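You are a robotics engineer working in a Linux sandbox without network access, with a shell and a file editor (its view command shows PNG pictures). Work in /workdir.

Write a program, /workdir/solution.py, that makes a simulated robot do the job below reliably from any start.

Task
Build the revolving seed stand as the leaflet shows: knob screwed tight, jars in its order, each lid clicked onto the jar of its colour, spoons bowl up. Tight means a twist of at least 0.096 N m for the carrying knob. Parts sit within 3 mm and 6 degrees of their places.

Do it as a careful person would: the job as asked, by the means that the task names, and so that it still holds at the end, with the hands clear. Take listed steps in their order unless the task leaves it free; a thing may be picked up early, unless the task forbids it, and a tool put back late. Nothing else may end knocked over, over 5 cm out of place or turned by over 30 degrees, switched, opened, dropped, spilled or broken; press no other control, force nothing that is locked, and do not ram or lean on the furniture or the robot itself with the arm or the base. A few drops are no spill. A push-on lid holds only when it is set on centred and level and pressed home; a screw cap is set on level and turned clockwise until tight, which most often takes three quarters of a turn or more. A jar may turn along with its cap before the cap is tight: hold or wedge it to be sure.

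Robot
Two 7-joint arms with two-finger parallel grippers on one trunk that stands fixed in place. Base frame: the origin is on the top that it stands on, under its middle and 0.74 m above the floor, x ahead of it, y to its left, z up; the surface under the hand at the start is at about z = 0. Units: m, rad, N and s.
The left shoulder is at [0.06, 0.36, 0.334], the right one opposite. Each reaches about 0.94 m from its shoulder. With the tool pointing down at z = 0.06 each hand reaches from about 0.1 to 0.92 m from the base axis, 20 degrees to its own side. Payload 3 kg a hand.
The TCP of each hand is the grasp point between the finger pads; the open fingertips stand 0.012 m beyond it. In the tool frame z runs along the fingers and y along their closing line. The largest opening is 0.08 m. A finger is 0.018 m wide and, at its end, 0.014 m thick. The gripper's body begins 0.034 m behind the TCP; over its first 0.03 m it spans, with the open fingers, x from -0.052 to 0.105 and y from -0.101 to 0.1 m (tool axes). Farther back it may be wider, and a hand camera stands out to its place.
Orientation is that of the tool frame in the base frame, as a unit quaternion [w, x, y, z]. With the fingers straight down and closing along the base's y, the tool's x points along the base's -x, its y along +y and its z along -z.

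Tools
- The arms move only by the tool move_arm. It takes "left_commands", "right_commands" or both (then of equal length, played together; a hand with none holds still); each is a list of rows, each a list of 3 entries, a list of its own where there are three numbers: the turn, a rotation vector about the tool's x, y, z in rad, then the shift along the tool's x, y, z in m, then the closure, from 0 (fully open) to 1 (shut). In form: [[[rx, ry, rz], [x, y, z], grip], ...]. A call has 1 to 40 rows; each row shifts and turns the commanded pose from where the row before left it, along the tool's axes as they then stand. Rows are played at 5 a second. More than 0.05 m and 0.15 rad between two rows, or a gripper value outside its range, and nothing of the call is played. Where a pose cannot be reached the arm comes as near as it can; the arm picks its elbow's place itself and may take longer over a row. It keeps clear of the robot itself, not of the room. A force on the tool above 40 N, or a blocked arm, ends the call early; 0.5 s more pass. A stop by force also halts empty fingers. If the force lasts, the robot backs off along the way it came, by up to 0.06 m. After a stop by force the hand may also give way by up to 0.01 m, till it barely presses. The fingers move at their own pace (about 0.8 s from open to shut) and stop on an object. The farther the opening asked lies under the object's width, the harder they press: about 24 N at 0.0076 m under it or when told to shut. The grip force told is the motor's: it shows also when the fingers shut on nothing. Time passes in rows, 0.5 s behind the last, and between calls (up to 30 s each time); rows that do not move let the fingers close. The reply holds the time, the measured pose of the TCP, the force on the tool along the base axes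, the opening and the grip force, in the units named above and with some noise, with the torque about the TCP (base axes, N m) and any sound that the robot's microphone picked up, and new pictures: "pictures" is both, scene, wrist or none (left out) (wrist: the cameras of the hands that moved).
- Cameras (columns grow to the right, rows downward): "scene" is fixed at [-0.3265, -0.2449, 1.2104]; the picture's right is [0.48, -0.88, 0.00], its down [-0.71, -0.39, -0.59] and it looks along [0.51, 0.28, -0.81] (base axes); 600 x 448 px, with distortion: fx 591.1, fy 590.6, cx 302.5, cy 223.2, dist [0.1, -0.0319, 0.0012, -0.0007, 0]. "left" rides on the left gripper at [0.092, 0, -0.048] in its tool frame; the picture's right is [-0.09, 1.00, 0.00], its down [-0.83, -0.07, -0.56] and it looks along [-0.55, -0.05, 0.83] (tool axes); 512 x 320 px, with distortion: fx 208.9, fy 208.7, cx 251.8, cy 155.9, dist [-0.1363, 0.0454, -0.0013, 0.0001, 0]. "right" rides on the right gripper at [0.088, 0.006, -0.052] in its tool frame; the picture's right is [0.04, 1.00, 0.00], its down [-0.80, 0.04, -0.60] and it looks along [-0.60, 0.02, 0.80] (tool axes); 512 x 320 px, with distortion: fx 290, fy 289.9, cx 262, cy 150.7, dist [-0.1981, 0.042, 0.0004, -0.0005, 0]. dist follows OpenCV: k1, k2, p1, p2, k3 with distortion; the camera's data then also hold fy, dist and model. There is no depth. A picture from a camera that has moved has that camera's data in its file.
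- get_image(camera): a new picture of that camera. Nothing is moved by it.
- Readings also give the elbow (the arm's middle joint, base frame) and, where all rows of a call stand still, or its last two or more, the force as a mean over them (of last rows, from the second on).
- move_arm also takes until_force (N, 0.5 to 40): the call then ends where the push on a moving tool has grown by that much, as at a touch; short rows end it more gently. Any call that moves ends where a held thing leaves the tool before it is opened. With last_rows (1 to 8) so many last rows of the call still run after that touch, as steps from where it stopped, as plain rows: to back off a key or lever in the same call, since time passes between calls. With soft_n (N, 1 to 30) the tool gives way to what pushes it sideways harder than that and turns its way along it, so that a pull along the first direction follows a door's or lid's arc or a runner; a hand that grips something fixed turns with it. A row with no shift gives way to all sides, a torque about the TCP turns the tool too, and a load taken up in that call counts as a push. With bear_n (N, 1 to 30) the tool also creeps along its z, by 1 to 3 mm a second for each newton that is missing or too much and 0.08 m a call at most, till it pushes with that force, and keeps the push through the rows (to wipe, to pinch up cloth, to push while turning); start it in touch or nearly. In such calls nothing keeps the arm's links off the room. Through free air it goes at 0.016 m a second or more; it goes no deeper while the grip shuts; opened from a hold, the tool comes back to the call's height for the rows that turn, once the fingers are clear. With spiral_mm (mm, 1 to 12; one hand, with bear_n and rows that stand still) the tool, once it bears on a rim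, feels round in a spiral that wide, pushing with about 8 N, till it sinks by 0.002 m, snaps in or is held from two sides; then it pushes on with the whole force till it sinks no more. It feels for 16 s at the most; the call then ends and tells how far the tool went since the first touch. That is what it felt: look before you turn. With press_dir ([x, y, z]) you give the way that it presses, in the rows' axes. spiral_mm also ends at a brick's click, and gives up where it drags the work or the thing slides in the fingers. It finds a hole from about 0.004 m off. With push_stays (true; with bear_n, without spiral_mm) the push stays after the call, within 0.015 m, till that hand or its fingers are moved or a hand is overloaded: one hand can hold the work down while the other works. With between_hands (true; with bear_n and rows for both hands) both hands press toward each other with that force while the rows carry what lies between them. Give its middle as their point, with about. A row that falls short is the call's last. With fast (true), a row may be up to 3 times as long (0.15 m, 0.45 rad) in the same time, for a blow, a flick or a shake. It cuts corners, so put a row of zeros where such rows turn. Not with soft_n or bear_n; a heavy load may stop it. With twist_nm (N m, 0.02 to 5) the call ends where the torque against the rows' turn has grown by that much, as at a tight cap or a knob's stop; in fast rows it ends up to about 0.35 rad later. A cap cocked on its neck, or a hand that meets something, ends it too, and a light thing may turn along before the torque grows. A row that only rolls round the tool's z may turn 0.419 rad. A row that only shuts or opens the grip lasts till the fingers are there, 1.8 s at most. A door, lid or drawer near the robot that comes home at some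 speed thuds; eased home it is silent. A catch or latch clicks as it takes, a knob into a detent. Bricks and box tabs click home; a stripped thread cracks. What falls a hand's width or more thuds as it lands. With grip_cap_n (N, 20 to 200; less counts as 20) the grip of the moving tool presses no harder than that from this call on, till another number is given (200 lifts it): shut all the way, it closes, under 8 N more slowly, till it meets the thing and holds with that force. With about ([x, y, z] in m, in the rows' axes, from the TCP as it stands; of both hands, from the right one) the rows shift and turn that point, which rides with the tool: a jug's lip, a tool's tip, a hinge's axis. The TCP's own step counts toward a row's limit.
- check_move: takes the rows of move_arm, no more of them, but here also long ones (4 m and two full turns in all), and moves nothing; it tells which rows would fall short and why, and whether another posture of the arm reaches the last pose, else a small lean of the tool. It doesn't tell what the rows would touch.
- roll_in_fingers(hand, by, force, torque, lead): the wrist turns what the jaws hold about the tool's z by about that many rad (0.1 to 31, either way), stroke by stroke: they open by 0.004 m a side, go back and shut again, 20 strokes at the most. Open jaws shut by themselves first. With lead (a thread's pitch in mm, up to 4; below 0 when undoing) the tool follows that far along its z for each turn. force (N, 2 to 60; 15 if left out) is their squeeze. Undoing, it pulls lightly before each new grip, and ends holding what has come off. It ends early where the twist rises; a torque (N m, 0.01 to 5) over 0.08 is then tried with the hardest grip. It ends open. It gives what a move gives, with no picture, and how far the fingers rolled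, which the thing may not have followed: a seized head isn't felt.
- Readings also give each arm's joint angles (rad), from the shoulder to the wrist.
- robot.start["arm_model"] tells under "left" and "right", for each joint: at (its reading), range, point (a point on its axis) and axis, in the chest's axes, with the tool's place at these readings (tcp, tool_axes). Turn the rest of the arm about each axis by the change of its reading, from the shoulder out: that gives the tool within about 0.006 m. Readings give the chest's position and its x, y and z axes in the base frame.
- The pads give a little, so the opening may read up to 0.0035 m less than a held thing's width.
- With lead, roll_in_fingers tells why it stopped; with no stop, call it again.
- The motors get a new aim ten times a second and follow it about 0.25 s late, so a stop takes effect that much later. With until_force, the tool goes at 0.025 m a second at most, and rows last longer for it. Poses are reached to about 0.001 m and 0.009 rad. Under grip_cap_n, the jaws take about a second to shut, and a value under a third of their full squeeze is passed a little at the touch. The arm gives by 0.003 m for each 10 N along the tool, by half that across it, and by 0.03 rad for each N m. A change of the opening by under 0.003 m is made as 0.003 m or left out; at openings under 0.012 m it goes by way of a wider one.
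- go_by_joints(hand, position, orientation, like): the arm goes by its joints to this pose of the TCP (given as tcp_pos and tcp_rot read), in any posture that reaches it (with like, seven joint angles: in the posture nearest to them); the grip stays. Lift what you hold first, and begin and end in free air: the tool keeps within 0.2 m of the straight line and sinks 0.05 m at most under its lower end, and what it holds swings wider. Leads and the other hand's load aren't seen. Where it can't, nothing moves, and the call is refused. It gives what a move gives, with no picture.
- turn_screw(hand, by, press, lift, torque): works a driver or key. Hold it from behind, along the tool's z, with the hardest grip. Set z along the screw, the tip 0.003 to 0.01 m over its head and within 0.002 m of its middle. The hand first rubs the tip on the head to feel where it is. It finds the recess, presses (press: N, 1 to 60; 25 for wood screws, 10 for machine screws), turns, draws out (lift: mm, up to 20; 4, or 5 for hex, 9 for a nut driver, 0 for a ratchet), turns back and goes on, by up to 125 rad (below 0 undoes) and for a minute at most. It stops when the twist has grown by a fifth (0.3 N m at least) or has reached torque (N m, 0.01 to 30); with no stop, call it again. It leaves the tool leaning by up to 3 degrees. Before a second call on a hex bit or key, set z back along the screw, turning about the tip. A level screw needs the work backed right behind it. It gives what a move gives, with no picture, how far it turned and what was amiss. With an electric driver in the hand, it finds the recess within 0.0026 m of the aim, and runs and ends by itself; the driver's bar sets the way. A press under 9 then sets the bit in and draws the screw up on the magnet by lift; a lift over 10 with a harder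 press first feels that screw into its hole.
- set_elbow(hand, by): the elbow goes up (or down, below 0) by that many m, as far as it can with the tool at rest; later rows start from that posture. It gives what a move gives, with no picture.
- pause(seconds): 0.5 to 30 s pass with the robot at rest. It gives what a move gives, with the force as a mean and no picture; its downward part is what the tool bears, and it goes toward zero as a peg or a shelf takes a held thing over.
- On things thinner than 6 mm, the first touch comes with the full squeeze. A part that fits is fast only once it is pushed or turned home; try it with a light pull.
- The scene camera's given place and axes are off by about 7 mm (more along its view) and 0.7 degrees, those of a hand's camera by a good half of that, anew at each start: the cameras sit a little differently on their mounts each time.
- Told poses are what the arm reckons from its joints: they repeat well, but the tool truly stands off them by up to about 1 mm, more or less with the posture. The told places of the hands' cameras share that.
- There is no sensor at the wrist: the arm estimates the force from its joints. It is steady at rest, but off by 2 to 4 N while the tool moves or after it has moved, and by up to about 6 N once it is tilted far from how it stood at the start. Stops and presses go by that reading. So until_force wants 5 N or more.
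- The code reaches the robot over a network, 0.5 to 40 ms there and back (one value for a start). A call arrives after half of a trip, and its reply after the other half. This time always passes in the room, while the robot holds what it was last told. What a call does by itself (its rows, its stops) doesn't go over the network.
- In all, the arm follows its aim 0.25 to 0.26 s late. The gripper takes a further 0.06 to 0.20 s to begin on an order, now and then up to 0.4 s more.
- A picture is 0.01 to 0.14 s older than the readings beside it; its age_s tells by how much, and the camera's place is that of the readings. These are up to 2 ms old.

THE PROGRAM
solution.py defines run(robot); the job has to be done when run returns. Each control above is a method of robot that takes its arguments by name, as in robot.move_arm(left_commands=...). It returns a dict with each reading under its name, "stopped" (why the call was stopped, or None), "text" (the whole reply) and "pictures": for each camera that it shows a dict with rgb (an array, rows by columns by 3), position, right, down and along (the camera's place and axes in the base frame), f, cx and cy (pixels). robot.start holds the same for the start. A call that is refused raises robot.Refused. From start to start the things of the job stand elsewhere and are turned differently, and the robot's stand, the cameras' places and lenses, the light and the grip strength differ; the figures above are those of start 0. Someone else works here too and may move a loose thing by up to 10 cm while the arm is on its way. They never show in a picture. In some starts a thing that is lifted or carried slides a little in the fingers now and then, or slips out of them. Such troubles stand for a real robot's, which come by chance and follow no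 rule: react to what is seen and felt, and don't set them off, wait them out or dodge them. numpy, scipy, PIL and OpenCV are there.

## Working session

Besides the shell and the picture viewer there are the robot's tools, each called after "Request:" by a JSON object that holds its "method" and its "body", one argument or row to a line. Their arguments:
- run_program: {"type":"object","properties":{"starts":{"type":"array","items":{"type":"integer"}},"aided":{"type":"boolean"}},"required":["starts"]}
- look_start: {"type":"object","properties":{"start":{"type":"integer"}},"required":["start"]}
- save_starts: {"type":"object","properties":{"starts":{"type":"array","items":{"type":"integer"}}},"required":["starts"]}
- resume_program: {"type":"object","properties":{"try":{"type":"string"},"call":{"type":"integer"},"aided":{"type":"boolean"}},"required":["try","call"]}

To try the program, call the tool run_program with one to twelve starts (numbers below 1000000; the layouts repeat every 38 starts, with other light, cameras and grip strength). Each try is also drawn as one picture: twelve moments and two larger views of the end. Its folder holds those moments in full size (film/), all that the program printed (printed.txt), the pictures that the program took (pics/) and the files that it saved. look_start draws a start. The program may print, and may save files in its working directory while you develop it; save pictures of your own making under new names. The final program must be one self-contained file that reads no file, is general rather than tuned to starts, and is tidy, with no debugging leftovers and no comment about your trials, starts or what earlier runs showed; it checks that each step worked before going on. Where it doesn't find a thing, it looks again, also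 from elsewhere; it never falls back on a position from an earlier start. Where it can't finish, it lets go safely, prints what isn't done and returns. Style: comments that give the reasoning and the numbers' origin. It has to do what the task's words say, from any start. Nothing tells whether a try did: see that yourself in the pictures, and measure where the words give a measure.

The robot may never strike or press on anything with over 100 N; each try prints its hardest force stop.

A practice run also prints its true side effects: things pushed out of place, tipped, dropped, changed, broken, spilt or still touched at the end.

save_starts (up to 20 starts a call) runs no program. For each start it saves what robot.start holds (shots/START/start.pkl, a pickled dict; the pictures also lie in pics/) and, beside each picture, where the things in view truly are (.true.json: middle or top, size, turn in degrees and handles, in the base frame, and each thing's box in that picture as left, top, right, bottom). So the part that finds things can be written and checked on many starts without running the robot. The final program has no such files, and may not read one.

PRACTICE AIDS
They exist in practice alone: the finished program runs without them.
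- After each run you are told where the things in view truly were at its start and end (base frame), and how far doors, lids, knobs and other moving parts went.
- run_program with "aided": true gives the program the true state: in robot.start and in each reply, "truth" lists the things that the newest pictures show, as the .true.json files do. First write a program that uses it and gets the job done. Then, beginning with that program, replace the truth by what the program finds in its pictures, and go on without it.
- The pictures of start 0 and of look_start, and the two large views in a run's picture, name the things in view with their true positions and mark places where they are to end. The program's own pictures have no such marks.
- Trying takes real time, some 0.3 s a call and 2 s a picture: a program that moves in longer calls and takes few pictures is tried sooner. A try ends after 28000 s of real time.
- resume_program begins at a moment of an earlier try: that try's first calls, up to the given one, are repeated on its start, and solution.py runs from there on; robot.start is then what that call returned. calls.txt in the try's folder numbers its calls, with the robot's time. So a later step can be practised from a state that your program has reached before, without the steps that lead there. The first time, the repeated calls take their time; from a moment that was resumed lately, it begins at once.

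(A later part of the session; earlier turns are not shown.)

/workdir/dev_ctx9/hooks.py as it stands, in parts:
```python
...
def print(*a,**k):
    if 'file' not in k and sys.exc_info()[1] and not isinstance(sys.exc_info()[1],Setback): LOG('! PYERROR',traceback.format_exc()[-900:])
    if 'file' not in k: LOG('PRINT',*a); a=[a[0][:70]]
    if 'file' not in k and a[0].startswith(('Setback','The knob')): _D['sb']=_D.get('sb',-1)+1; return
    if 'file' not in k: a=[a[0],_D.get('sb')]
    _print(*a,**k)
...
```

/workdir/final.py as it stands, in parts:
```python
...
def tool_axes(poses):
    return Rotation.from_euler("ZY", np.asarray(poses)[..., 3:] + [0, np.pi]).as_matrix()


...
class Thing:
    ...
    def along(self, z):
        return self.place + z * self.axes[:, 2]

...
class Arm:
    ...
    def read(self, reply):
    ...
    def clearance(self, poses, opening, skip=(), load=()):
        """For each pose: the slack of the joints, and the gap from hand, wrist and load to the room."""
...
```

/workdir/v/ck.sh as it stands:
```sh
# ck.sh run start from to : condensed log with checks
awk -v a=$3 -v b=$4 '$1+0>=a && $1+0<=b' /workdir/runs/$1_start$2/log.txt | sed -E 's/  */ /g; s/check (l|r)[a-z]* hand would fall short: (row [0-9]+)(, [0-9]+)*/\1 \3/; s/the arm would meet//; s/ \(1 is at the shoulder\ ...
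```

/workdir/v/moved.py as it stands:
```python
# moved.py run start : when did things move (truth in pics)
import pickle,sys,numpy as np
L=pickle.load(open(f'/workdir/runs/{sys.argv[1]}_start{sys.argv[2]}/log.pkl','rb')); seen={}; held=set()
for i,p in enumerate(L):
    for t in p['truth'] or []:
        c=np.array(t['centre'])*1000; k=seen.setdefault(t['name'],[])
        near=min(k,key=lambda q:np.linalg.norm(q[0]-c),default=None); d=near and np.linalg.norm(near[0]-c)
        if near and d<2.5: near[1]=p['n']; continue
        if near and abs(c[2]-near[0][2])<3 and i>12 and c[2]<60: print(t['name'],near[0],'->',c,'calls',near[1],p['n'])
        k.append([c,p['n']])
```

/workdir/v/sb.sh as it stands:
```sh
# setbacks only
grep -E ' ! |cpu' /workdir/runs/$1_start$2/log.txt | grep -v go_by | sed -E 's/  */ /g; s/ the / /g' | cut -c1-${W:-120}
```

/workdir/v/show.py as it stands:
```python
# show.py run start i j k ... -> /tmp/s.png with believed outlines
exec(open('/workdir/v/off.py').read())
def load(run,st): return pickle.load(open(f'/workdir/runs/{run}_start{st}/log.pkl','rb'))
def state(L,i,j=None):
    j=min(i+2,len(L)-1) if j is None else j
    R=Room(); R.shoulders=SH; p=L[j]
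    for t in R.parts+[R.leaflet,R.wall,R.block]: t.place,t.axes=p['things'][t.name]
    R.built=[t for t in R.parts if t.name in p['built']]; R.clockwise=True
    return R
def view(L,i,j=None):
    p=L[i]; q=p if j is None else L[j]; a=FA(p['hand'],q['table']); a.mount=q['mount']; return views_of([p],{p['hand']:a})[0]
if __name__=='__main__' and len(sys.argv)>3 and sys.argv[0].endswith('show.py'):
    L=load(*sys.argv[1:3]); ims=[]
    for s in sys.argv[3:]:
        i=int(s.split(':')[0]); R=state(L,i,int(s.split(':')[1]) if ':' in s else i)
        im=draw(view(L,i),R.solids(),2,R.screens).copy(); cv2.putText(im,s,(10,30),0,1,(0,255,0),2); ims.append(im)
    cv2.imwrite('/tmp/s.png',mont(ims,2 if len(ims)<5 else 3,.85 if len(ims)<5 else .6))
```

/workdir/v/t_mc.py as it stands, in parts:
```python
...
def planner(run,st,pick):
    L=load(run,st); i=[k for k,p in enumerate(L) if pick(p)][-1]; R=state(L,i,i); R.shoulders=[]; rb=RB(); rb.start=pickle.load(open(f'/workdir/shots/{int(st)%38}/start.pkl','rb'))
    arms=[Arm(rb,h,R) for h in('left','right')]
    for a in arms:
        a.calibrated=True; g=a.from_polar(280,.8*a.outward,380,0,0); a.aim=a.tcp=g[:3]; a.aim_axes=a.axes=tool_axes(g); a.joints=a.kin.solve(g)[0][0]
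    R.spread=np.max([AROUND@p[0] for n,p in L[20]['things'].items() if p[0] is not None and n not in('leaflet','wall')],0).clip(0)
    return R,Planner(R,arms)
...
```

Request:
{"method": "run_program", "body": {
  "starts": [19,20,21,23,24,25,26,27,28,29,30,8],
  "aided": true
}}

```text
start 19: the program ran to its end; ended at 1582 s after 1566 calls; force stops 0; side effects: none; picture: runs/048_start19/film.png
truly, at the start (base frame, m): iron stand foot middle [0.35, 0.12, 0.044], turned -110.0 degrees; thrust bearing middle [0.276, -0.092, 0.004], turned 15.0 degrees; turning dish middle [0.315, 0.335, 0.008], turned 98.0 degrees; spacer sleeve middle [0.247, 0.142, 0.006], turned 67.0 degrees; jar plate middle [0.242, 0.578, 0.009], turned 105.0 degrees; green seed jar middle [0.341, -0.113, 0.03], turned -66.0 degrees; yellow seed jar middle [0.231, 0.068, 0.03], turned -118.0 degrees; pink seed jar middle [0.253, -0.219, 0.03], turned -123.0 degrees; seed spoon middle [0.478, -0.011, 0.058], turned -85.0 degrees; seed spoon middle [0.483, -0.06, 0.058], turned -85.0 degrees; seed spoon middle [0.487, -0.11, 0.058], turned -82.0 degrees; carrying knob middle [0.559, 0.412, 0.013], turned -157.0 degrees; green jar lid middle [0.324, -0.047, 0.005], turned 77.0 degrees; yellow jar lid middle [0.433, 0.05, 0.005], turned 84.0 degrees; pink jar lid middle [0.479, -0.234, 0.005], turned -68.0 degrees; leaflet middle [0.665, 0.061, 0.131], turned -102.0 degrees
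truly, at the end (base frame, m): turning dish middle [0.352, 0.121, 0.034], turned 67.0 degrees; jar plate middle [0.352, 0.121, 0.068], turned 54.0 degrees; yellow seed jar middle [0.391, 0.138, 0.06], turned 27.0 degrees; pink seed jar middle [0.317, 0.145, 0.06], turned -15.0 degrees; seed spoon middle [0.397, 0.089, 0.08], turned 157.0 degrees; seed spoon middle [0.303, 0.098, 0.08], turned -179.0 degrees; carrying knob middle [0.352, 0.121, 0.108], turned 47.0 degrees; green jar lid middle [0.347, 0.078, 0.089], turned 32.0 degrees; yellow jar lid middle [0.391, 0.138, 0.089], turned 79.0 degrees; pink jar lid middle [0.317, 0.145, 0.089], turned 112.0 degrees
The stand is built. 1

start 20: the program ran to its end; ended at 2254 s after 2124 calls; force stops 0; side effects: none; picture: runs/048_start20/film.png
truly, at the start (base frame, m): iron stand foot middle [0.39, 0.029, 0.045], turned 77.0 degrees; thrust bearing middle [0.21, -0.282, 0.004], turned -110.0 degrees; turning dish middle [0.315, 0.417, 0.008], turned -82.0 degrees; jar plate middle [0.333, 0.206, 0.009], turned 174.0 degrees; green seed jar middle [0.359, -0.331, 0.03], turned -169.0 degrees; yellow seed jar middle [0.397, -0.181, 0.03], turned -37.0 degrees; pink seed jar middle [0.246, -0.063, 0.03], turned -137.0 degrees; seed spoon middle [0.461, -0.137, 0.058], turned -62.0 degrees; seed spoon middle [0.483, -0.177, 0.058], turned -33.0 degrees; seed spoon middle [0.508, -0.225, 0.058], turned -62.0 degrees; green jar lid middle [0.294, -0.215, 0.005], turned 16.0 degrees; pink jar lid middle [0.359, -0.116, 0.005], turned -46.0 degrees; leaflet middle [0.592, 0.004, 0.132], turned -75.0 degrees; spoon block middle [0.483, -0.181, 0.015], turned -62.0 degrees; steel canister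 lid middle [0.779, -0.375, 0.099], turned 179.0 degrees; steel canister middle [0.779, -0.376, 0.052], turned 179.0 degrees
truly, at the end (base frame, m): iron stand foot middle [0.392, 0.031, 0.045], turned 77.0 degrees; turning dish middle [0.392, 0.031, 0.034], turned -129.0 degrees; jar plate middle [0.392, 0.032, 0.068], turned 164.0 degrees; green seed jar middle [0.433, 0.043, 0.06], turned 166.0 degrees; yellow seed jar middle [0.361, 0.062, 0.06], turned 95.0 degrees; pink seed jar middle [0.381, -0.01, 0.06], turned 123.0 degrees; seed spoon middle [0.43, -0.007, 0.08], turned -37.0 degrees; seed spoon middle [0.407, 0.083, 0.08], turned 85.0 degrees; seed spoon middle [0.34, 0.019, 0.08], turned 167.0 degrees; carrying knob middle [0.392, 0.031, 0.108], turned 9.0 degrees; green jar lid middle [0.433, 0.043, 0.09], turned 51.0 degrees; yellow jar lid middle [0.361, 0.062, 0.09], turned -127.0 degrees; pink jar lid middle [0.381, -0.01, 0.09], turned 3.0 degrees
The stand is built. 2

start 21: the program ran to its end; ended at 1504 s after 1538 calls; force stops 0; side effects: none; picture: runs/048_start21/film.png
truly, at the start (base frame, m): iron stand foot middle [0.436, 0.093, 0.039], turned 91.0 degrees; thrust bearing middle [0.334, 0.161, -0.001], turned 137.0 degrees; turning dish middle [0.444, 0.297, 0.003], turned 2.0 degrees; spacer sleeve middle [0.324, 0.079, 0.001], turned -121.0 degrees; jar plate middle [0.375, 0.56, 0.004], turned -148.0 degrees; green seed jar middle [0.615, -0.217, 0.025], turned -58.0 degrees; yellow seed jar middle [0.121, 0.025, 0.025], turned 97.0 degrees; pink seed jar middle [0.387, -0.084, 0.025], turned 35.0 degrees; seed spoon middle [0.473, -0.057, 0.053], turned -155.0 degrees; seed spoon middle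 [0.46, -0.105, 0.053], turned -110.0 degrees; seed spoon middle [0.443, -0.152, 0.053], turned -110.0 degrees; carrying knob middle [0.322, 0.299, 0.008], turned -162.0 degrees; green jar lid middle [0.372, -0.149, 0.0], turned 176.0 degrees; yellow jar lid middle [0.304, -0.048, 0.0], turned 136.0 degrees; pink jar lid middle [0.228, 0.191, 0.0], turned 170.0 degrees; steel canister lid middle [0.668, -0.433, 0.094], turned -134.0 degrees
truly, at the end (base frame, m): turning dish middle [0.434, 0.094, 0.029], turned -9.0 degrees; jar plate middle [0.435, 0.094, 0.063], turned 137.0 degrees; green seed jar middle [0.406, 0.062, 0.055], turned -152.0 degrees; yellow seed jar middle [0.477, 0.085, 0.055], turned 101.0 degrees; pink seed jar middle [0.422, 0.134, 0.055], turned 9.0 degrees; seed spoon middle [0.382, 0.105, 0.075], turned 162.0 degrees; seed spoon middle [0.451, 0.042, 0.075], turned -80.0 degrees; seed spoon middle [0.471, 0.134, 0.075], turned 33.0 degrees; carrying knob middle [0.434, 0.094, 0.103], turned 164.0 degrees; green jar lid middle [0.406, 0.062, 0.084], turned 22.0 degrees; yellow jar lid middle [0.477, 0.085, 0.084], turned -162.0 degrees; pink jar lid middle [0.422, 0.134, 0.084], turned -61.0 degrees
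The stand is built. 1

start 23: the program ran to its end; ended at 1549 s after 1577 calls; force stops 0; side effects: none; picture: runs/048_start23/film.png
truly, at the start (base frame, m): iron stand foot middle [0.413, 0.153, 0.036], turned 153.0 degrees; thrust bearing middle [0.314, 0.424, -0.004], turned -3.0 degrees; turning dish middle [0.417, 0.34, 0.0], turned -104.0 degrees; jar plate middle [0.525, 0.561, 0.001], turned -73.0 degrees; green seed jar middle [0.374, -0.185, 0.022], turned -107.0 degrees; yellow seed jar middle [0.257, -0.197, 0.022], turned 63.0 degrees; pink seed jar middle [0.309, -0.067, 0.022], turned -10.0 degrees; seed spoon middle [0.458, -0.02, 0.05], turned -107.0 degrees; seed spoon middle [0.445, -0.064, 0.05], turned -63.0 degrees; seed spoon middle [0.428, -0.115, 0.05], turned -117.0 degrees; carrying knob middle [0.262, 0.188, 0.005], turned 172.0 degrees; green jar lid middle [0.283, 0.037, -0.003], turned -13.0 degrees; yellow jar lid middle [0.197, 0.281, -0.003], turned 25.0 degrees; pink jar lid middle [0.117, -0.096, -0.003], turned 103.0 degrees; leaflet middle [0.64, 0.122, 0.123], turned -105.0 degrees; steel canister lid middle [0.557, -0.408, 0.091], turned 153.0 degrees
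truly, at the end (base frame, m): iron stand foot middle [0.413, 0.152, 0.036], turned 153.0 degrees; turning dish middle [0.413, 0.152, 0.026], turned -143.0 degrees; jar plate middle [0.413, 0.153, 0.06], turned -150.0 degrees; green seed jar middle [0.434, 0.115, 0.052], turned -91.0 degrees; yellow seed jar middle [0.435, 0.19, 0.052], turned 99.0 degrees; pink seed jar middle [0.371, 0.153, 0.052], turned 148.0 degrees; seed spoon middle [0.386, 0.2, 0.072], turned 75.0 degrees; seed spoon middle [0.386, 0.106, 0.072], turned 45.0 degrees; seed spoon middle [0.468, 0.152, 0.072], turned 178.0 degrees; carrying knob middle [0.413, 0.152, 0.1], turned 78.0 degrees; green jar lid middle [0.434, 0.115, 0.081], turned 17.0 degrees; yellow jar lid middle [0.435, 0.19, 0.081], turned 69.0 degrees; pink jar lid middle [0.371, 0.153, 0.081], turned -176.0 degrees; steel canister lid middle [0.557, -0.408, 0.091], turned 153.0 degrees
The stand is built. 0

start 24: the program ran to its end; ended at 1538 s after 1839 calls; force stops 0; side effects: none; picture: runs/048_start24/film.png
truly, at the start (base frame, m): iron stand foot middle [0.405, 0.089, 0.045], turned -105.0 degrees; thrust bearing middle [0.302, 0.393, 0.005], turned -79.0 degrees; turning dish middle [0.538, 0.479, 0.009], turned 78.0 degrees; spacer sleeve middle [0.327, 0.284, 0.007], turned 128.0 degrees; jar plate middle [0.48, 0.235, 0.01], turned -126.0 degrees; green seed jar middle [0.229, 0.042, 0.031], turned -96.0 degrees; yellow seed jar middle [0.212, 0.172, 0.031], turned 104.0 degrees; pink seed jar middle [0.241, -0.297, 0.031], turned 21.0 degrees; seed spoon middle [0.396, -0.14, 0.059], turned -128.0 degrees; seed spoon middle [0.365, -0.18, 0.059], turned -128.0 degrees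; seed spoon middle [0.334, -0.219, 0.059], turned -128.0 degrees; carrying knob middle [0.283, 0.156, 0.014], turned 108.0 degrees; green jar lid middle [0.306, -0.032, 0.006], turned -11.0 degrees; yellow jar lid middle [0.055, -0.154, 0.006], turned -130.0 degrees; pink jar lid middle [0.265, -0.134, 0.006], turned 115.0 degrees; leaflet middle [0.666, 0.028, 0.132], turned -110.0 degrees
truly, at the end (base frame, m): iron stand foot middle [0.405, 0.089, 0.045], turned -105.0 degrees; turning dish middle [0.405, 0.089, 0.035], turned -144.0 degrees; jar plate middle [0.406, 0.09, 0.069], turned -172.0 degrees; green seed jar middle [0.412, 0.047, 0.061], turned -155.0 degrees; yellow seed jar middle [0.439, 0.116, 0.061], turned 115.0 degrees; pink seed jar middle [0.366, 0.105, 0.061], turned 176.0 degrees; seed spoon middle [0.363, 0.057, 0.081], turned -126.0 degrees; seed spoon middle [0.456, 0.07, 0.081], turned -7.0 degrees; seed spoon middle [0.399, 0.144, 0.081], turned -91.0 degrees; carrying knob middle [0.405, 0.089, 0.109], turned 89.0 degrees; green jar lid middle [0.412, 0.047, 0.09], turned -2.0 degrees; yellow jar lid middle [0.439, 0.116, 0.09], turned -103.0 degrees; pink jar lid middle [0.366, 0.105, 0.09], turned 174.0 degrees; steel canister lid middle [0.583, -0.474, 0.1], turned 165.0 degrees
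The stand is built. 1

start 25: the program ran to its end; ended at 1540 s after 1465 calls; force stops 1, the hardest at 40 N; side effects: none; picture: runs/048_start25/film.png
truly, at the start (base frame, m): iron stand foot middle [0.348, 0.059, 0.04], turned -108.0 degrees; thrust bearing middle [0.196, 0.121, 0.0], turned 83.0 degrees; turning dish middle [0.397, 0.507, 0.004], turned -105.0 degrees; spacer sleeve middle [0.224, 0.021, 0.002], turned 110.0 degrees; jar plate middle [0.369, 0.234, 0.005], turned -37.0 degrees; green seed jar middle [0.454, -0.297, 0.026], turned 12.0 degrees; yellow seed jar middle [0.307, -0.148, 0.026], turned -115.0 degrees; pink seed jar middle [0.088, -0.091, 0.026], turned -146.0 degrees; seed spoon middle [0.475, -0.088, 0.054], turned -125.0 degrees; seed spoon middle [0.446, -0.129, 0.054], turned -125.0 degrees; seed spoon middle [0.416, -0.166, 0.054], turned -85.0 degrees; carrying knob middle [0.472, 0.1, 0.009], turned 48.0 degrees; green jar lid middle [0.186, -0.245, 0.001], turned 41.0 degrees; yellow jar lid middle [0.281, -0.08, 0.001], turned 24.0 degrees; pink jar lid middle [0.448, -0.005, 0.001], turned 27.0 degrees; steel canister lid middle [0.559, -0.466, 0.095], turned 119.0 degrees
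truly, at the end (base frame, m): iron stand foot middle [0.349, 0.06, 0.04], turned -108.0 degrees; turning dish middle [0.349, 0.06, 0.03], turned -8.0 degrees; jar plate middle [0.349, 0.06, 0.064], turned -98.0 degrees; green seed jar middle [0.391, 0.055, 0.056], turned 17.0 degrees; pink seed jar middle [0.322, 0.027, 0.056], turned 100.0 degrees; seed spoon middle [0.369, 0.011, 0.076], turned -54.0 degrees; seed spoon middle [0.382, 0.103, 0.076], turned 42.0 degrees; seed spoon middle [0.296, 0.068, 0.076], turned -2.0 degrees; carrying knob middle [0.349, 0.06, 0.104], turned -4.0 degrees; green jar lid middle [0.391, 0.055, 0.085], turned 31.0 degrees; yellow jar lid middle [0.333, 0.1, 0.085], turned 102.0 degrees; pink jar lid middle [0.322, 0.027, 0.085], turned 11.0 degrees; steel canister lid middle [0.559, -0.466, 0.095], turned 119.0 degrees
The stand is built. 0

start 26: the program ran to its end; ended at 1676 s after 1711 calls; force stops 0; side effects: none; picture: runs/048_start26/film.png
truly, at the start (base frame, m): iron stand foot middle [0.26, 0.085, 0.042], turned 95.0 degrees; thrust bearing middle [0.274, 0.268, 0.001], turned -24.0 degrees; turning dish middle [0.233, 0.614, 0.005], turned -97.0 degrees; spacer sleeve middle [0.212, 0.226, 0.004], turned -77.0 degrees; jar plate middle [0.36, 0.399, 0.006], turned 69.0 degrees; green seed jar middle [0.47, -0.147, 0.027], turned -93.0 degrees; yellow seed jar middle [0.273, -0.211, 0.027], turned -150.0 degrees; pink seed jar middle [0.46, 0.087, 0.027], turned -110.0 degrees; seed spoon middle [0.402, -0.038, 0.055], turned -130.0 degrees; seed spoon middle [0.398, -0.087, 0.055], turned -99.0 degrees; seed spoon middle [0.39, -0.136, 0.055], turned -99.0 degrees; carrying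 knob middle [0.388, 0.12, 0.01], turned 119.0 degrees; green jar lid middle [0.222, -0.14, 0.002], turned 172.0 degrees; yellow jar lid middle [0.415, 0.253, 0.002], turned -56.0 degrees; pink jar lid middle [0.113, 0.046, 0.002], turned -7.0 degrees; leaflet middle [0.656, 0.181, 0.129], turned -93.0 degrees
truly, at the end (base frame, m): turning dish middle [0.261, 0.086, 0.031], turned -68.0 degrees; jar plate middle [0.261, 0.086, 0.065], turned 26.0 degrees; green seed jar middle [0.303, 0.082, 0.057], turned -71.0 degrees; yellow seed jar middle [0.242, 0.124, 0.057], turned -83.0 degrees; pink seed jar middle [0.236, 0.051, 0.057], turned 124.0 degrees; seed spoon middle [0.285, 0.038, 0.077], turned -79.0 degrees; seed spoon middle [0.291, 0.131, 0.077], turned 60.0 degrees; seed spoon middle [0.207, 0.09, 0.077], turned -174.0 degrees; carrying knob middle [0.261, 0.086, 0.105], turned 166.0 degrees; green jar lid middle [0.303, 0.082, 0.087], turned -166.0 degrees; yellow jar lid middle [0.242, 0.124, 0.087], turned 77.0 degrees; pink jar lid middle [0.236, 0.051, 0.087], turned -110.0 degrees
The stand is built. 2

start 27: the program ran to its end; ended at 1839 s after 2028 calls; force stops 0; side effects: none; picture: runs/048_start27/film.png
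truly, at the start (base frame, m): iron stand foot middle [0.252, 0.09, 0.044], turned -11.0 degrees; turning dish middle [0.241, 0.356, 0.008], turned 72.0 degrees; spacer sleeve middle [0.278, 0.216, 0.006], turned -3.0 degrees; jar plate middle [0.341, 0.523, 0.009], turned -99.0 degrees; green seed jar middle [0.159, -0.042, 0.03], turned 163.0 degrees; yellow seed jar middle [0.022, -0.196, 0.03], turned 23.0 degrees; seed spoon middle [0.427, 0.068, 0.058], turned -98.0 degrees; seed spoon middle [0.419, 0.019, 0.058], turned -95.0 degrees; seed spoon middle [0.413, -0.028, 0.057], turned -73.0 degrees; carrying knob middle [0.375, 0.206, 0.013], turned -173.0 degrees; green jar lid middle [0.256, -0.181, 0.005], turned -90.0 degrees; yellow jar lid middle [0.125, 0.186, 0.005], turned 135.0 degrees; pink jar lid middle [0.224, -0.076, 0.005], turned 147.0 degrees; steel canister lid middle [0.588, -0.366, 0.099], turned 149.0 degrees; leaflet middle [0.595, 0.114, 0.131], turned -95.0 degrees; steel canister middle [0.587, -0.366, 0.052], turned 149.0 degrees
truly, at the end (base frame, m): iron stand foot middle [0.251, 0.09, 0.044], turned -11.0 degrees; turning dish middle [0.252, 0.09, 0.034], turned 128.0 degrees; jar plate middle [0.252, 0.09, 0.068], turned 157.0 degrees; green seed jar middle [0.235, 0.051, 0.06], turned 125.0 degrees; yellow seed jar middle [0.295, 0.095, 0.06], turned -106.0 degrees; pink seed jar middle [0.226, 0.124, 0.06], turned -43.0 degrees; seed spoon middle [0.199, 0.083, 0.08], turned -160.0 degrees; seed spoon middle [0.286, 0.047, 0.08], turned -69.0 degrees; seed spoon middle [0.273, 0.14, 0.08], turned -104.0 degrees; carrying knob middle [0.251, 0.09, 0.108], turned 126.0 degrees; green jar lid middle [0.235, 0.051, 0.089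], turned -152.0 degrees; yellow jar lid middle [0.295, 0.095, 0.089], turned 156.0 degrees; pink jar lid middle [0.226, 0.124, 0.089], turned -138.0 degrees
The stand is built. 3

start 28: the program ran to its end; ended at 1762 s after 1296 calls; force stops 0; side effects: none; picture: runs/048_start28/film.png
truly, at the start (base frame, m): iron stand foot middle [0.319, 0.107, 0.039], turned -111.0 degrees; thrust bearing middle [0.374, -0.016, -0.002], turned -97.0 degrees; turning dish middle [0.342, 0.273, 0.002], turned 84.0 degrees; spacer sleeve middle [0.223, 0.151, 0.001], turned -109.0 degrees; jar plate middle [0.467, 0.503, 0.003], turned 164.0 degrees; green seed jar middle [0.179, -0.252, 0.024], turned 155.0 degrees; yellow seed jar middle [-0.001, 0.185, 0.024], turned 141.0 degrees; pink seed jar middle [0.2, -0.029, 0.024], turned -136.0 degrees; seed spoon middle [0.293, -0.094, 0.052], turned -131.0 degrees; seed spoon middle [0.257, -0.128, 0.052], turned -137.0 degrees; seed spoon middle [0.217, -0.146, 0.052], turned -121.0 degrees; carrying knob middle [0.43, 0.154, 0.007], turned -175.0 degrees; green jar lid middle [0.159, 0.146, -0.001], turned 50.0 degrees; yellow jar lid middle [0.084, -0.127, -0.001], turned 42.0 degrees; pink jar lid middle [0.517, 0.211, -0.001], turned -24.0 degrees; leaflet middle [0.554, -0.055, 0.126], turned -125.0 degrees
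truly, at the end (base frame, m): iron stand foot middle [0.319, 0.107, 0.039], turned -111.0 degrees; thrust bearing middle [0.393, -0.033, -0.002], turned 98.0 degrees; turning dish middle [0.342, 0.273, 0.002], turned 84.0 degrees; spacer sleeve middle [0.223, 0.151, 0.001], turned -109.0 degrees; jar plate middle [0.467, 0.503, 0.003], turned 164.0 degrees; green seed jar middle [0.179, -0.252, 0.024], turned 155.0 degrees; yellow seed jar middle [-0.001, 0.185, 0.024], turned 141.0 degrees; pink seed jar middle [0.2, -0.029, 0.024], turned -136.0 degrees; seed spoon middle [0.148, -0.144, -0.003], turned 135.0 degrees; carrying knob middle [0.43, 0.154, 0.007], turned -175.0 degrees; green jar lid middle [0.159, 0.146, -0.001], turned 50.0 degrees; yellow jar lid middle [0.084, -0.127, -0.001], turned 42.0 degrees; pink jar lid middle [0.517, 0.211, -0.001], turned -24.0 degrees; steel canister lid middle [0.275, -0.512, 0.093], turned 125.0 degrees; steel canister middle [0.275, -0.513, 0.046], turned 125.0 degrees
Not done: bearing, dish, sleeve, plate, knob, green jar, pink jar, yel 29

start 29: the program ran to its end; ended at 1610 s after 1527 calls; force stops 0; side effects: none; picture: runs/048_start29/film.png
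truly, at the start (base frame, m): iron stand foot middle [0.421, 0.043, 0.045], turned 166.0 degrees; thrust bearing middle [0.136, 0.08, 0.005], turned 108.0 degrees; turning dish middle [0.253, 0.501, 0.009], turned -95.0 degrees; spacer sleeve middle [0.187, -0.296, 0.007], turned -179.0 degrees; jar plate middle [0.401, 0.29, 0.01], turned -5.0 degrees; green seed jar middle [0.385, -0.345, 0.031], turned -148.0 degrees; yellow seed jar middle [0.546, -0.271, 0.031], turned 136.0 degrees; pink seed jar middle [0.295, -0.245, 0.031], turned -21.0 degrees; seed spoon middle [0.471, -0.092, 0.059], turned -88.0 degrees; seed spoon middle [0.47, -0.143, 0.059], turned -116.0 degrees; seed spoon middle [0.475, -0.192, 0.059], turned -88.0 degrees; carrying knob middle [0.338, -0.084, 0.014], turned -147.0 degrees; green jar lid middle [0.216, 0.314, 0.006], turned 172.0 degrees; yellow jar lid middle [0.369, -0.138, 0.006], turned 151.0 degrees; pink jar lid middle [0.211, 0.147, 0.006], turned 37.0 degrees; leaflet middle [0.647, 0.062, 0.132], turned -84.0 degrees
truly, at the end (base frame, m): turning dish middle [0.421, 0.043, 0.035], turned -22.0 degrees; jar plate middle [0.421, 0.043, 0.069], turned -18.0 degrees; green seed jar middle [0.449, 0.011, 0.061], turned 132.0 degrees; yellow seed jar middle [0.434, 0.083, 0.061], turned -125.0 degrees; pink seed jar middle [0.379, 0.034, 0.061], turned 161.0 degrees; seed spoon middle [0.385, 0.083, 0.081], turned 137.0 degrees; seed spoon middle [0.474, 0.055, 0.081], turned 22.0 degrees; seed spoon middle [0.405, -0.009, 0.081], turned -118.0 degrees; carrying knob middle [0.421, 0.043, 0.109], turned 49.0 degrees; green jar lid middle [0.449, 0.011, 0.09], turned 129.0 degrees; yellow jar lid middle [0.434, 0.083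, 0.09], turned -176.0 degrees; pink jar lid middle [0.379, 0.034, 0.09], turned -113.0 degrees
The stand is built. 0

start 30: the program ran to its end; ended at 1672 s after 1896 calls; force stops 0; side effects: none; picture: runs/048_start30/film.png
truly, at the start (base frame, m): iron stand foot middle [0.383, 0.076, 0.036], turned -79.0 degrees; thrust bearing middle [0.337, 0.206, -0.005], turned 17.0 degrees; turning dish middle [0.486, 0.454, -0.001], turned 88.0 degrees; spacer sleeve middle [0.119, 0.042, -0.002], turned -151.0 degrees; jar plate middle [0.452, 0.242, 0.0], turned -136.0 degrees; green seed jar middle [0.35, -0.072, 0.021], turned 112.0 degrees; yellow seed jar middle [0.276, 0.125, 0.021], turned -155.0 degrees; pink seed jar middle [0.33, -0.236, 0.021], turned 155.0 degrees; seed spoon middle [0.441, -0.068, 0.049], turned -92.0 degrees; seed spoon middle [0.439, -0.118, 0.049], turned -92.0 degrees; seed spoon middle [0.438, -0.168, 0.049], turned -92.0 degrees; carrying knob middle [0.505, 0.119, 0.004], turned -156.0 degrees; green jar lid middle [0.272, 0.044, -0.004], turned -73.0 degrees; yellow jar lid middle [0.237, -0.227, -0.004], turned -79.0 degrees; pink jar lid middle [0.446, -0.235, -0.004], turned 45.0 degrees; spoon block middle [0.438, -0.117, 0.006], turned -92.0 degrees
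truly, at the end (base frame, m): turning dish middle [0.383, 0.075, 0.025], turned -168.0 degrees; jar plate middle [0.383, 0.076, 0.059], turned -172.0 degrees; green seed jar middle [0.388, 0.033, 0.051], turned 57.0 degrees; yellow seed jar middle [0.416, 0.101, 0.051], turned 106.0 degrees; pink seed jar middle [0.343, 0.091, 0.051], turned -86.0 degrees; seed spoon middle [0.34, 0.042, 0.071], turned -142.0 degrees; seed spoon middle [0.432, 0.056, 0.071], turned -30.0 degrees; seed spoon middle [0.375, 0.129, 0.071], turned -76.0 degrees; carrying knob middle [0.383, 0.076, 0.099], turned 158.0 degrees; green jar lid middle [0.388, 0.033, 0.08], turned -6.0 degrees; yellow jar lid middle [0.416, 0.101, 0.08], turned -56.0 degrees; pink jar lid middle [0.343, 0.091, 0.08], turned -122.0 degrees
The stand is built. 1

start 8: the program ran to its end; ended at 1587 s after 1711 calls; force stops 0; side effects: none; picture: runs/048_start8/film.png
truly, at the start (base frame, m): iron stand foot middle [0.345, 0.078, 0.036], turned -169.0 degrees; thrust bearing middle [0.42, -0.099, -0.004], turned -135.0 degrees; turning dish middle [0.468, 0.271, 0.0], turned 95.0 degrees; spacer sleeve middle [0.217, 0.114, -0.002], turned -55.0 degrees; jar plate middle [0.277, 0.343, 0.001], turned -80.0 degrees; yellow seed jar middle [0.16, -0.002, 0.022], turned -129.0 degrees; pink seed jar middle [0.284, -0.306, 0.022], turned 90.0 degrees; seed spoon middle [0.446, -0.211, 0.05], turned -101.0 degrees; seed spoon middle [0.437, -0.26, 0.05], turned -120.0 degrees; seed spoon middle [0.428, -0.309, 0.05], turned -101.0 degrees; carrying knob middle [0.25, -0.067, 0.005], turned 164.0 degrees; green jar lid middle [0.333, -0.165, -0.003], turned 125.0 degrees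; pink jar lid middle [0.516, -0.274, -0.003], turned -60.0 degrees; steel canister lid middle [0.638, -0.521, 0.091], turned -173.0 degrees; steel canister middle [0.638, -0.522, 0.044], turned -173.0 degrees; leaflet middle [0.652, 0.011, 0.123], turned -95.0 degrees
truly, at the end (base frame, m): iron stand foot middle [0.342, 0.077, 0.036], turned -166.0 degrees; turning dish middle [0.341, 0.077, 0.026], turned -157.0 degrees; jar plate middle [0.341, 0.077, 0.06], turned -2.0 degrees; green seed jar middle [0.343, 0.12, 0.052], turned -140.0 degrees; yellow seed jar middle [0.303, 0.058, 0.052], turned 132.0 degrees; pink seed jar middle [0.377, 0.053, 0.052], turned 57.0 degrees; seed spoon middle [0.295, 0.104, 0.072], turned 157.0 degrees; seed spoon middle [0.388, 0.104, 0.072], turned 29.0 degrees; seed spoon middle [0.341, 0.023, 0.072], turned -86.0 degrees; carrying knob middle [0.342, 0.077, 0.104], turned 72.0 degrees; green jar lid middle [0.343, 0.12, 0.081], turned -164.0 degrees; yellow jar lid middle [0.303, 0.058, 0.081], turned 135.0 degrees; pink jar lid middle [0.377, 0.053, 0.081], turned 63.0 degrees
The stand is built. 0
```

```bash
cd /workdir; for s in 19 20 21 24 26 27 30; do echo == $s; W=150 sh v/sb.sh 048 $s | grep -v cpu; done; echo == 28;  W=150 sh v/sb.sh 048 28 | head -8; grep -h "leant on" runs/048*/log.txt | cut -c1-200
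```

```text
== 19
 113 135.2 ! advance bearing slipped out of fingers score 0.63 bearing[275.5 -92.1 0. ]t0.0 err[-0.5 -0.1 -0.2]T0
== 20
1690 1608.6 ! start spoon 2 didn't go in score 0.61 spoon 1[340.5 15.1 29.3]t0.0 err[0.5 0.1 0.6]T5
1985 2040.4 ! start spoon 3 didn't go in score 0.6 spoon 2[406.8 84. 29.3]t0.0 err[ 0.8 -0. 0.6]T0
== 21
 331 220.8 ! take hand met something on its way to dish score 0.68 dish[445.3 298.1 -0.1]t0.0 err[1.3 1.1 0.2]T0
== 24
 884 926.6 ! take left arm out of reach score 0.66 green jar[413.1 46. 27.8]t0.4 err[ 1.1 -1.8 -2.1]T0
== 26
 617 510.0 ! take left arm out of reach score 0.04 knob[388.1 365.2 -0. ]t0.0 err[ 3.1 -21.8 15.9]T85
 792 636.5 ! approach knob slipped out of fingers score 0.74 knob[376.9 400.1 -0. ]t0.0 err[0.9 0.1 0.9]T0
== 27
 304 204.3 ! see_part bearing isn't where it was score 0.01 bearing[ 317.5 -105.9 -0. ]t0.0 err[-37.5 -69.9 -0.2]T0
1215 1153.9 ! see_part yellow jar isn't where it was score 0.27 yellow jar[ 24.8 -196.7 0. ]t0.0 err[ 2.8 -0.7 -0.2]T0
1532 1325.3 ! approach green lid slipped out of fingers score 0.57 green lid[ 256.9 -181.7 0. ]t0.0 err[ 0.9 -0.7 0.3]T0
== 30
 874 552.8 ! take fingers missed knob score 0.41 knob[232.8 -91.3 -0. ]t0.0 err[90.8 42.7 15.4]T85
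== 28
 142 218.9 ! take hand met something on its way to bearing score 0.56 bearing[392.6 -33.2 0. ]t0.0 err[-0.4 -0.2 0.7]T0
 181 266.8 ! take hand met something on its way to bearing score 0.6 bearing[392.7 -32.7 0. ]t0.0 err[-0.3 0.3 0.7]T0
 220 318.2 ! take hand met something on its way to bearing score 0.6 bearing[392.6 -33. 0. ]t0.0 err[-0.4 0. 0.7]T0
 258 368.2 ! take hand met something on its way to bearing score 0.65 bearing[392.6 -32.5 -0. ]t0.0 err[-0.4 0.5 0.7]T0
 296 413.5 ! take hand met something on its way to bearing score 0.67 bearing[392.4 -32.6 -0. ]t0.0 err[-0.6 0.4 0.7]T0
 335 463.7 ! take hand met something on its way to bearing score 0.59 bearing[392.7 -32.9 0. ]t0.0 err[-0.3 0.1 0.7]T0
 373 513.6 ! take hand met something on its way to bearing score 0.65 bearing[392.5 -32.6 -0. ]t0.0 err[-0.5 0.4 0.7]T0
 412 563.9 ! take hand met something on its way to bearing score 0.62 bearing[392.6 -32.8 0. ]t0.0 err[-0.4 0.2 0.7]T0
```

```bash
cd /workdir && sh v/ck.sh 048 28 0 260 | grep -v " pic \| \. [lr] \| [lr] , \| [lr]  (row" | cut -c1-170 | head -30; grep -m2 "find_all" runs/048_start28/log.txt | cut -c1-600
```

```text
 24 22.1 < find_leaflet (array([ 420.72, -113.2 , 0.01]), -34, np.True_, 'wall', array([207., 125., -0.]), -36, 0.57)
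 37 37.3 < find_all 
 51 37.3 > calibrate [ 2.8 1.21 -10.94 1.84 6.46 -3.43]
 73 108.9 < calibrate ('left', np.float64(-6.3), array([ 2.23, 0.22, -10.13, -0.06, 5.37, 0.41]))
 89 114.6 > take === bearing left [372.8 -15.9 15.9 -0.3 0.4] -> [393. -33. 15.9 -3.1 0.4] seat=False
 98 136.6 < see_part 0.68 bearing[373.5 -15.8 -0. ]t0.0 err[-0.5 0.2 0.7]T0
 114 174.4 ! go_by_joints left [-2.71 1.46 2.38 2.64 -0.79 1.81 0.89] clock: 174.4
left_tcp_pos: [0.255, 0.561, 0.3735]
left_tcp_rot: [-0.002, -0.39, 0.921, 0.001]
left_c
 126 187.9 < sight bearing [(0.66, [393, -33, 5], 0)]
 126 187.9 < sight bearing [(0.27, [385, -30, 19], 90)]
 126 187.9 < sight bearing [(0.28, [405, -120, 33], 83), (0.27, [422, -77, 14], 121), (0.25, [406, -119, 35], 141)]
 126 187.9 < see_tumbled bearing[393.5 -33.3 0. ]t0.0 err[ 0.5 -0.3 0.7]T0
 133 200.1 > take === bearing left [393.5 -33.3 16.5 -3.1 0.7] -> [318.7 107.3 32.8 0. 0.7] seat=True
 140 216.0 < see_part 0.56 bearing[392.6 -33.2 0. ]t0.0 err[-0.4 -0.2 0.7]T0
 142 218.9 ! take the hand met something on its way to the bearing score 0.56 bearing[392.6 -33.2 0. ]t0.0 err[-0.4 -0.2 0.7]T0
 142 218.9 PRINT Setback: the hand met something on its way to the bearing.
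 163 237.0 < see_on_seat False 0.1 bearing[318.3 105.9 71.8]t2.1 err[-74.7 139.1 73.8]T0
 163 237.0 < see_stand 0.71 foot[317.5 106.8 0.1]t0.0 err[-1.5 -0.3 1.6]T0
 163 237.0 < find_all 
 169 247.0 > take === bearing left [391.5 -34.1 16.5 -3.4 0.7] -> [317.4 106.6 32.8 0. 0.7] seat=True
 179 264.3 < see_part 0.6 bearing[392.7 -32.7 0. ]t0.0 err[-0.3 0.3 0.7]T0
 181 266.8 ! take the hand met something on its way to the bearing score 0.6 bearing[392.7 -32.7 0. ]t0.0 err[-0.3 0.3 0.7]T0
 181 266.8 PRINT Setback: the hand met something on its way to the bearing.
 202 287.9 < see_on_seat False 0.08 bearing[318.1 105.8 79.6]t0.9 err[-74.9 138.9 81.6]T0
 202 287.9 < see_stand 0.72 foot[317.6 106.2 -0.1]t0.0 err[-1.4 -0.8 1.4]T0
 202 287.9 < find_all spoon 2[285.7 -92.8 8. ]t1.3 err[-4.2 -0.6 1.9]T5
 208 297.7 > take === bearing left [392.2 -34.3 16.5 -3.4 0.7] -> [317.7 106.3 32.8 0. 0.7] seat=True
 218 315.7 < see_part 0.6 bearing[392.6 -33. 0. ]t0.0 err[-0.4 0. 0.7]T0
  37   37.3  < find_all 
 163  237.0  < find_all 
```

```bash
cd /workdir && sh v/ck.sh 048 28 133 145 | cut -c1-170; grep -B2 "met something" runs/048_start28/log.txt | grep "stopped" | sed -E 's/  */ /g' | cut -c1-120 | head -30 | awk 'NR%3==1'; grep "> take" runs/048_start28/log.txt | sed -E 's/  */ /g' | cut -c1-90 | awk 'NR%3==1'; python3 v/moved.py 048 28 | head; python3 v/show.py 048 28 2 7 19 21
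```

```text
 133 200.1 > take === bearing left [393.5 -33.3 16.5 -3.1 0.7] -> [318.7 107.3 32.8 0. 0.7] seat=True
 135 208.8 . l 30 [407.4 23.7 374.4] F [-1. -2. -0.] M 0.24 w 54.7 0.1 
 136 215.1 . l 29 [393. 0.9 70.9] F [ 1. -2. 1.] M 0.19 w 54.7 0.1 
 137 215.1 . pic 18
 139 216.0 . l 2 [393.1 -33.8 70.5] F [-0. -1. -1.] M 0.24 w 54.7 0.1 
 140 216.0 . pic 19
 140 216.0 < see_part 0.56 bearing[392.6 -33.2 0. ]t0.0 err[-0.4 -0.2 0.7]T0
 141 216.8 . l 1 [392.3 -33.5 62.5] F [-0. -1. 1.] M 0.23 w 54.7 0.0 
 142 218.9 . l 11 {uf7} [392.5 -34.7 35.5] F [ 0. -2. -0.] M 0.17 w 54.7 0.0 stopped in row 8 (left hand): touch
 142 218.9 ! take the hand met something on its way to the bearing score 0.56 bearing[392.6 -33.2 0. ]t0.0 err[-0.4 -0.2 0.7]T0
 142 218.9 PRINT Setback: the hand met something on its way to the bearing.
 143 221.4 . l 10 [391.8 -33. 173.7] F [ 0. -1. -0.] M 0.06 w 54.7 0.0 
 145 225.6 . l 18 [ 78.3 80.4 373.3] F [1. 0. 1.] M 0.35 w 19.7 0.0 
 142 218.9 . l 11 {'until_force': 7} [392.5 -34.7 35.5] F [ 0. -2. -0.] M 0.17 w 54.7 0.0 stopped in row 8 (left hand): 
 258 368.2 . l 11 {'until_force': 7} [392.7 -33.2 41.5] F [ 1. -1. 2.] M 0.22 w 54.7 0.1 stopped in row 7 (left hand): t
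 373 513.6 . l 11 {'until_force': 7} [391.6 -33. 42.6] F [ 0. -2. 0.] M 0.2 w 54.7 0.1 stopped in row 6 (left hand): tou
 490 662.4 . l 11 {'until_force': 7} [393.4 -32.6 38.9] F [-1. -1. 0.] M 0.3 w 54.7 0.1 stopped in row 7 (left hand): to
 627 848.7 . l 11 {'until_force': 7} [392.5 -33.1 40. ] F [ 0. -2. 1.] M 0.21 w 54.1 0.0 stopped in row 7 (left hand): t
 743 1005.2 . l 11 {'until_force': 7} [392.5 -32.5 41.3] F [-1. -3. 1.] M 0.33 w 54.1 0.0 stopped in row 6 (left hand): 
 857 1163.0 . l 11 {'until_force': 7} [391.8 -33.9 39.3] F [-0. -2. 0.] M 0.32 w 54.1 0.0 stopped in row 7 (left hand): 
 972 1324.6 . l 11 {'until_force': 7} [392.5 -33.3 38.9] F [-1. -3. 2.] M 0.44 w 54.1 0.0 stopped in row 7 (left hand): 
1091 1481.9 . l 11 {'until_force': 7} [392.1 -33.1 37.7] F [-0. -3. 0.] M 0.3 w 54.1 0.1 stopped in row 8 (left hand): t
1210 1640.3 . l 11 {'until_force': 7} [391.5 -33. 36.4] F [ 0. -2. 1.] M 0.32 w 54.1 0.2 stopped in row 8 (left hand): t
 89 114.6 > take === bearing left [372.8 -15.9 15.9 -0.3 0.4] -> [393. -33. 15.9 -3.1 0.4]
 208 297.7 > take === bearing left [392.2 -34.3 16.5 -3.4 0.7] -> [317.7 106.3 32.8 0. 0.7
 323 444.0 > take === bearing left [391.7 -34.6 16.5 -3.4 0.7] -> [317.5 106.4 32.8 0. 0.7
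 439 593.6 > take === bearing left [391.6 -34.7 16.5 -3.4 0.7] -> [317.5 106.4 32.8 0. 0.7
 576 776.1 > take === bearing left [391.6 -34.6 16.5 -3.4 0.7] -> [317.6 106.4 32.8 -0. 0.
 693 932.2 > take === bearing left [391.4 -34.7 16.5 -3.4 0.7] -> [317.4 106.5 32.8 0. 0.7
 808 1089.7 > take === bearing left [391.4 -34.7 16.5 -3.4 0.7] -> [317.4 106.5 32.8 0. 0.
 922 1248.5 > take === bearing left [391.7 -34.5 16.5 -3.4 0.7] -> [317.6 106.5 32.8 0. 0.
1040 1407.4 > take === bearing left [391.5 -34.4 16.5 -3.4 0.7] -> [317.5 106.4 32.8 0. 0.
1158 1567.1 > take === bearing left [391.7 -34.6 16.5 -3.4 0.7] -> [317.7 106.3 32.8 0. 0.
1282 1729.3 > take === bearing left [391.6 -34.6 16.5 -3.4 0.7] -> [317.6 106.3 32.8 0. 0.
thrust bearing [374. -16.  -2.] -> [393. -33.  -2.] calls 96 121
seed spoon [293. -94.  52.] -> [290. -93.  52.] calls 140 146
seed spoon [ 257. -128.   52.] -> [ 255. -126.   52.] calls 333 339
seed spoon [ 217. -146.   52.] -> [ 215. -148.   52.] calls 449 455
seed spoon [290. -93.  52.] -> [287. -93.  52.] calls 586 592
spoon block [ 256. -126.    9.] -> [ 253. -126.    9.] calls 850 888
seed spoon [ 255. -126.   52.] -> [ 252. -126.   52.] calls 1047 1055
seed spoon [287. -93.  52.] -> [284. -92.  52.] calls 1089 1095
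spoon block [ 253. -126.    9.] -> [ 250. -126.    9.] calls 1242 1275
```

View /tmp/s.png

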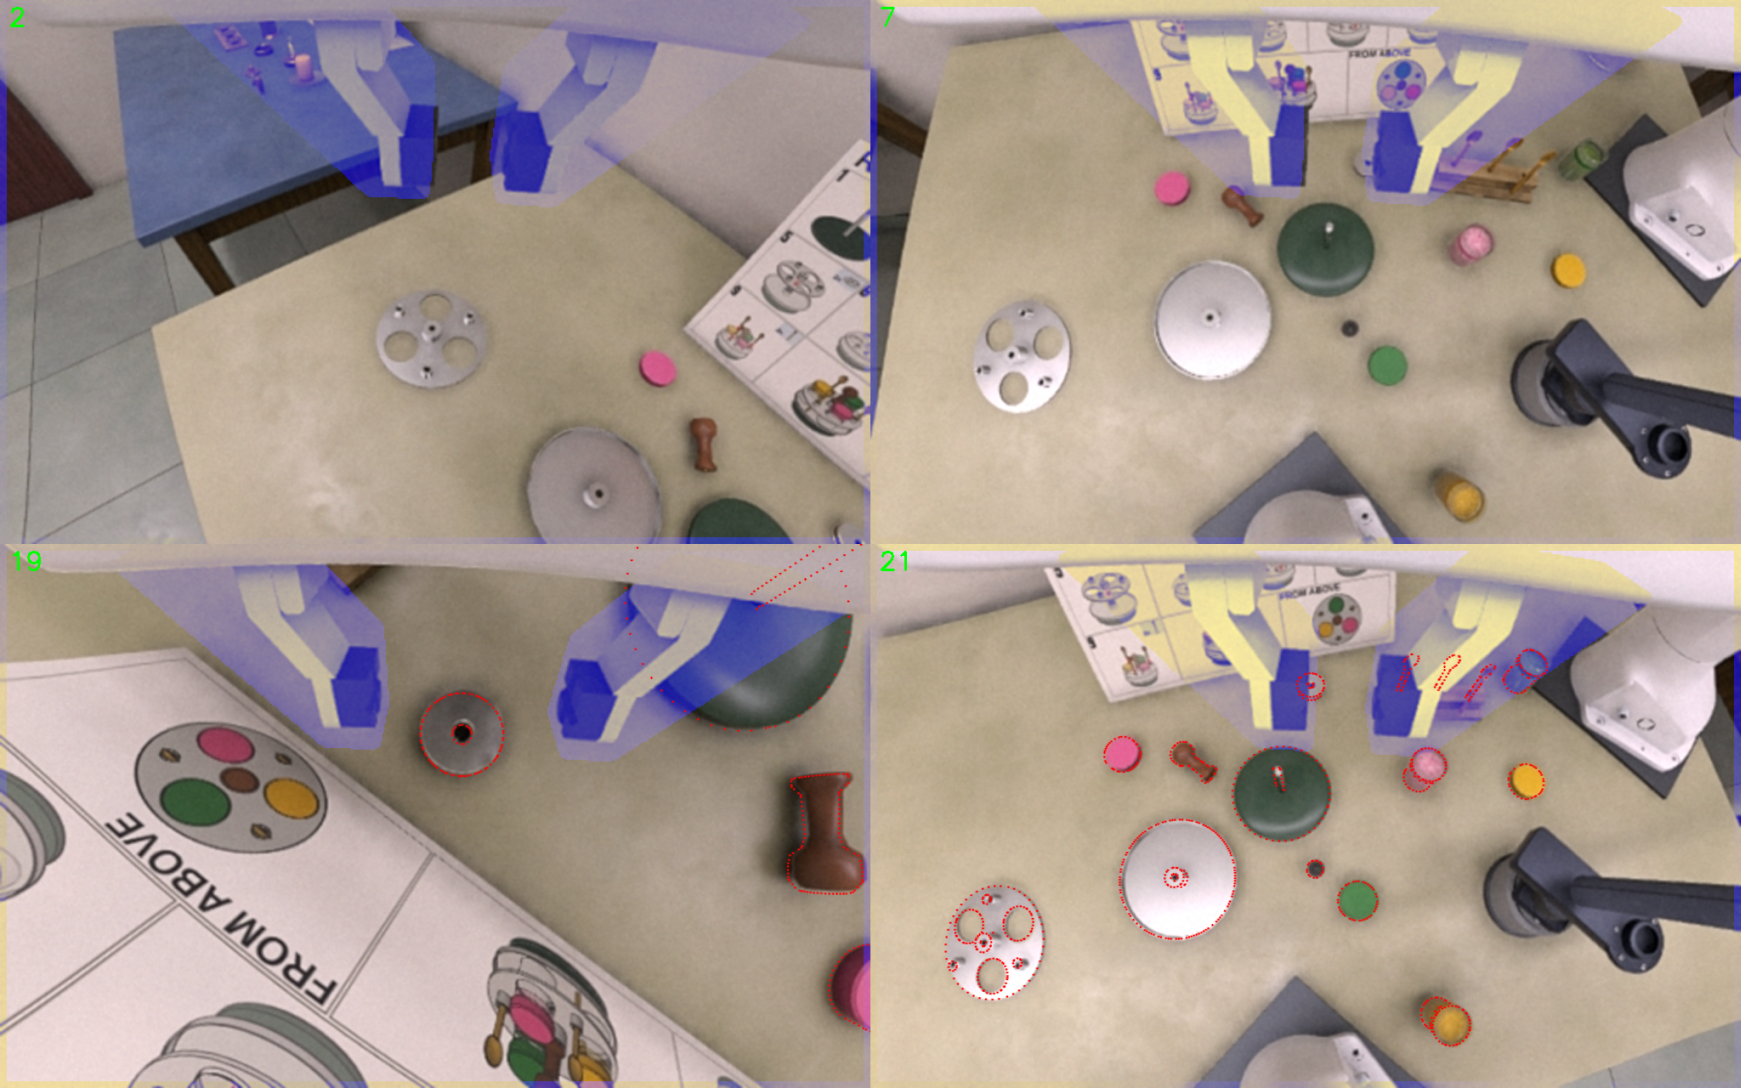

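```bash
cd /workdir && cat > /tmp/k.py <<'E'
exec(open('/workdir/v/t_mc.py').read().split("if __name__=='__main__' and")[0])
L=load('048','28'); R,P=planner('048','28',lambda p:p['n']<=141); a=P.arms[0]
for t in R.spoons+[R.block]: print(t.name,t.place,np.degrees(t.tilt),t.along(102))
print([ (t['name'],t['centre'],t['tilt']) for t in L[7]['truth'] if 'spoon' in t['name']])
for pose in ([392.5,-34.7,41.8,-3.14,.72],[392.7,-33.2,47.8,-3.4,.72],[392.5,-33.7,16.5,-3.14,.72],[392.5,-33.7,16.5,-3.4,.72]):
    pose=np.array(pose); ax=tool_axes(pose)
    print(pose,[((s.along(102)-pose[:3])@ax).round() for s in R.spoons],a.clearance(pose,54.7,[R.bearing]), ((np.array([293,-94,110])-pose[:3])@ax).round())
E
OMP_NUM_THREADS=1 python3 /tmp/k.py; ls runs/048_start28/film | head -20
```

```text
spoon 1 [ 255.01 -130.23    7.94] 0.8058890506850375 [ 255.51 -128.88  109.93]
spoon 2 [291.37 -95.45   7.9 ] 0.5585412691247525 [292.19 -94.89 109.89]
spoon 3 [ 215.29 -150.39    7.91] 0.9062056598893196 [ 216.67 -149.55  109.9 ]
spoon block [ 253.33 -122.92    0.  ] 8.537736462515939e-07 [ 253.33 -122.92  102.  ]
[('seed spoon', [0.293, -0.094, 0.052], 2), ('seed spoon', [0.257, -0.128, 0.052], 2), ('seed spoon', [0.217, -0.146, 0.052], 5)]
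[392.5  -34.7   41.8   -3.14   0.72] [array([ -58.,   94., -142.]), array([ -31.,   60., -117.]), array([ -87.,  115., -167.])] (array([0.32]), array([7.65])) [ -30.   59. -117.]
[392.7  -33.2   47.8   -3.4    0.72] [array([ -40.,  128., -118.]), array([ -20.,   85., -100.]), array([ -65.,  157., -139.])] (array([0.22]), array([2.04])) [ -20.   84. -100.]
[392.5  -33.7   16.5   -3.14   0.72] [array([ -42.,   95., -161.]), array([ -14.,   61., -136.]), array([ -71.,  116., -186.])] (array([0.33]), array([3.55])) [ -13.   60. -136.]
[392.5  -33.7   16.5   -3.4    0.72] [array([ -20.,  127., -142.]), array([   0.,   85., -124.]), array([ -44.,  157., -163.])] (array([0.24]), array([2.13])) [   1.   84. -124.]
00_0s.png
01_56s.png
02_93s.png
03_167s.png
04_276s.png
05_432s.png
06_602s.png
07_827s.png
08_1033s.png
09_1277s.png
10_1501s.png
11_1762s.png
```

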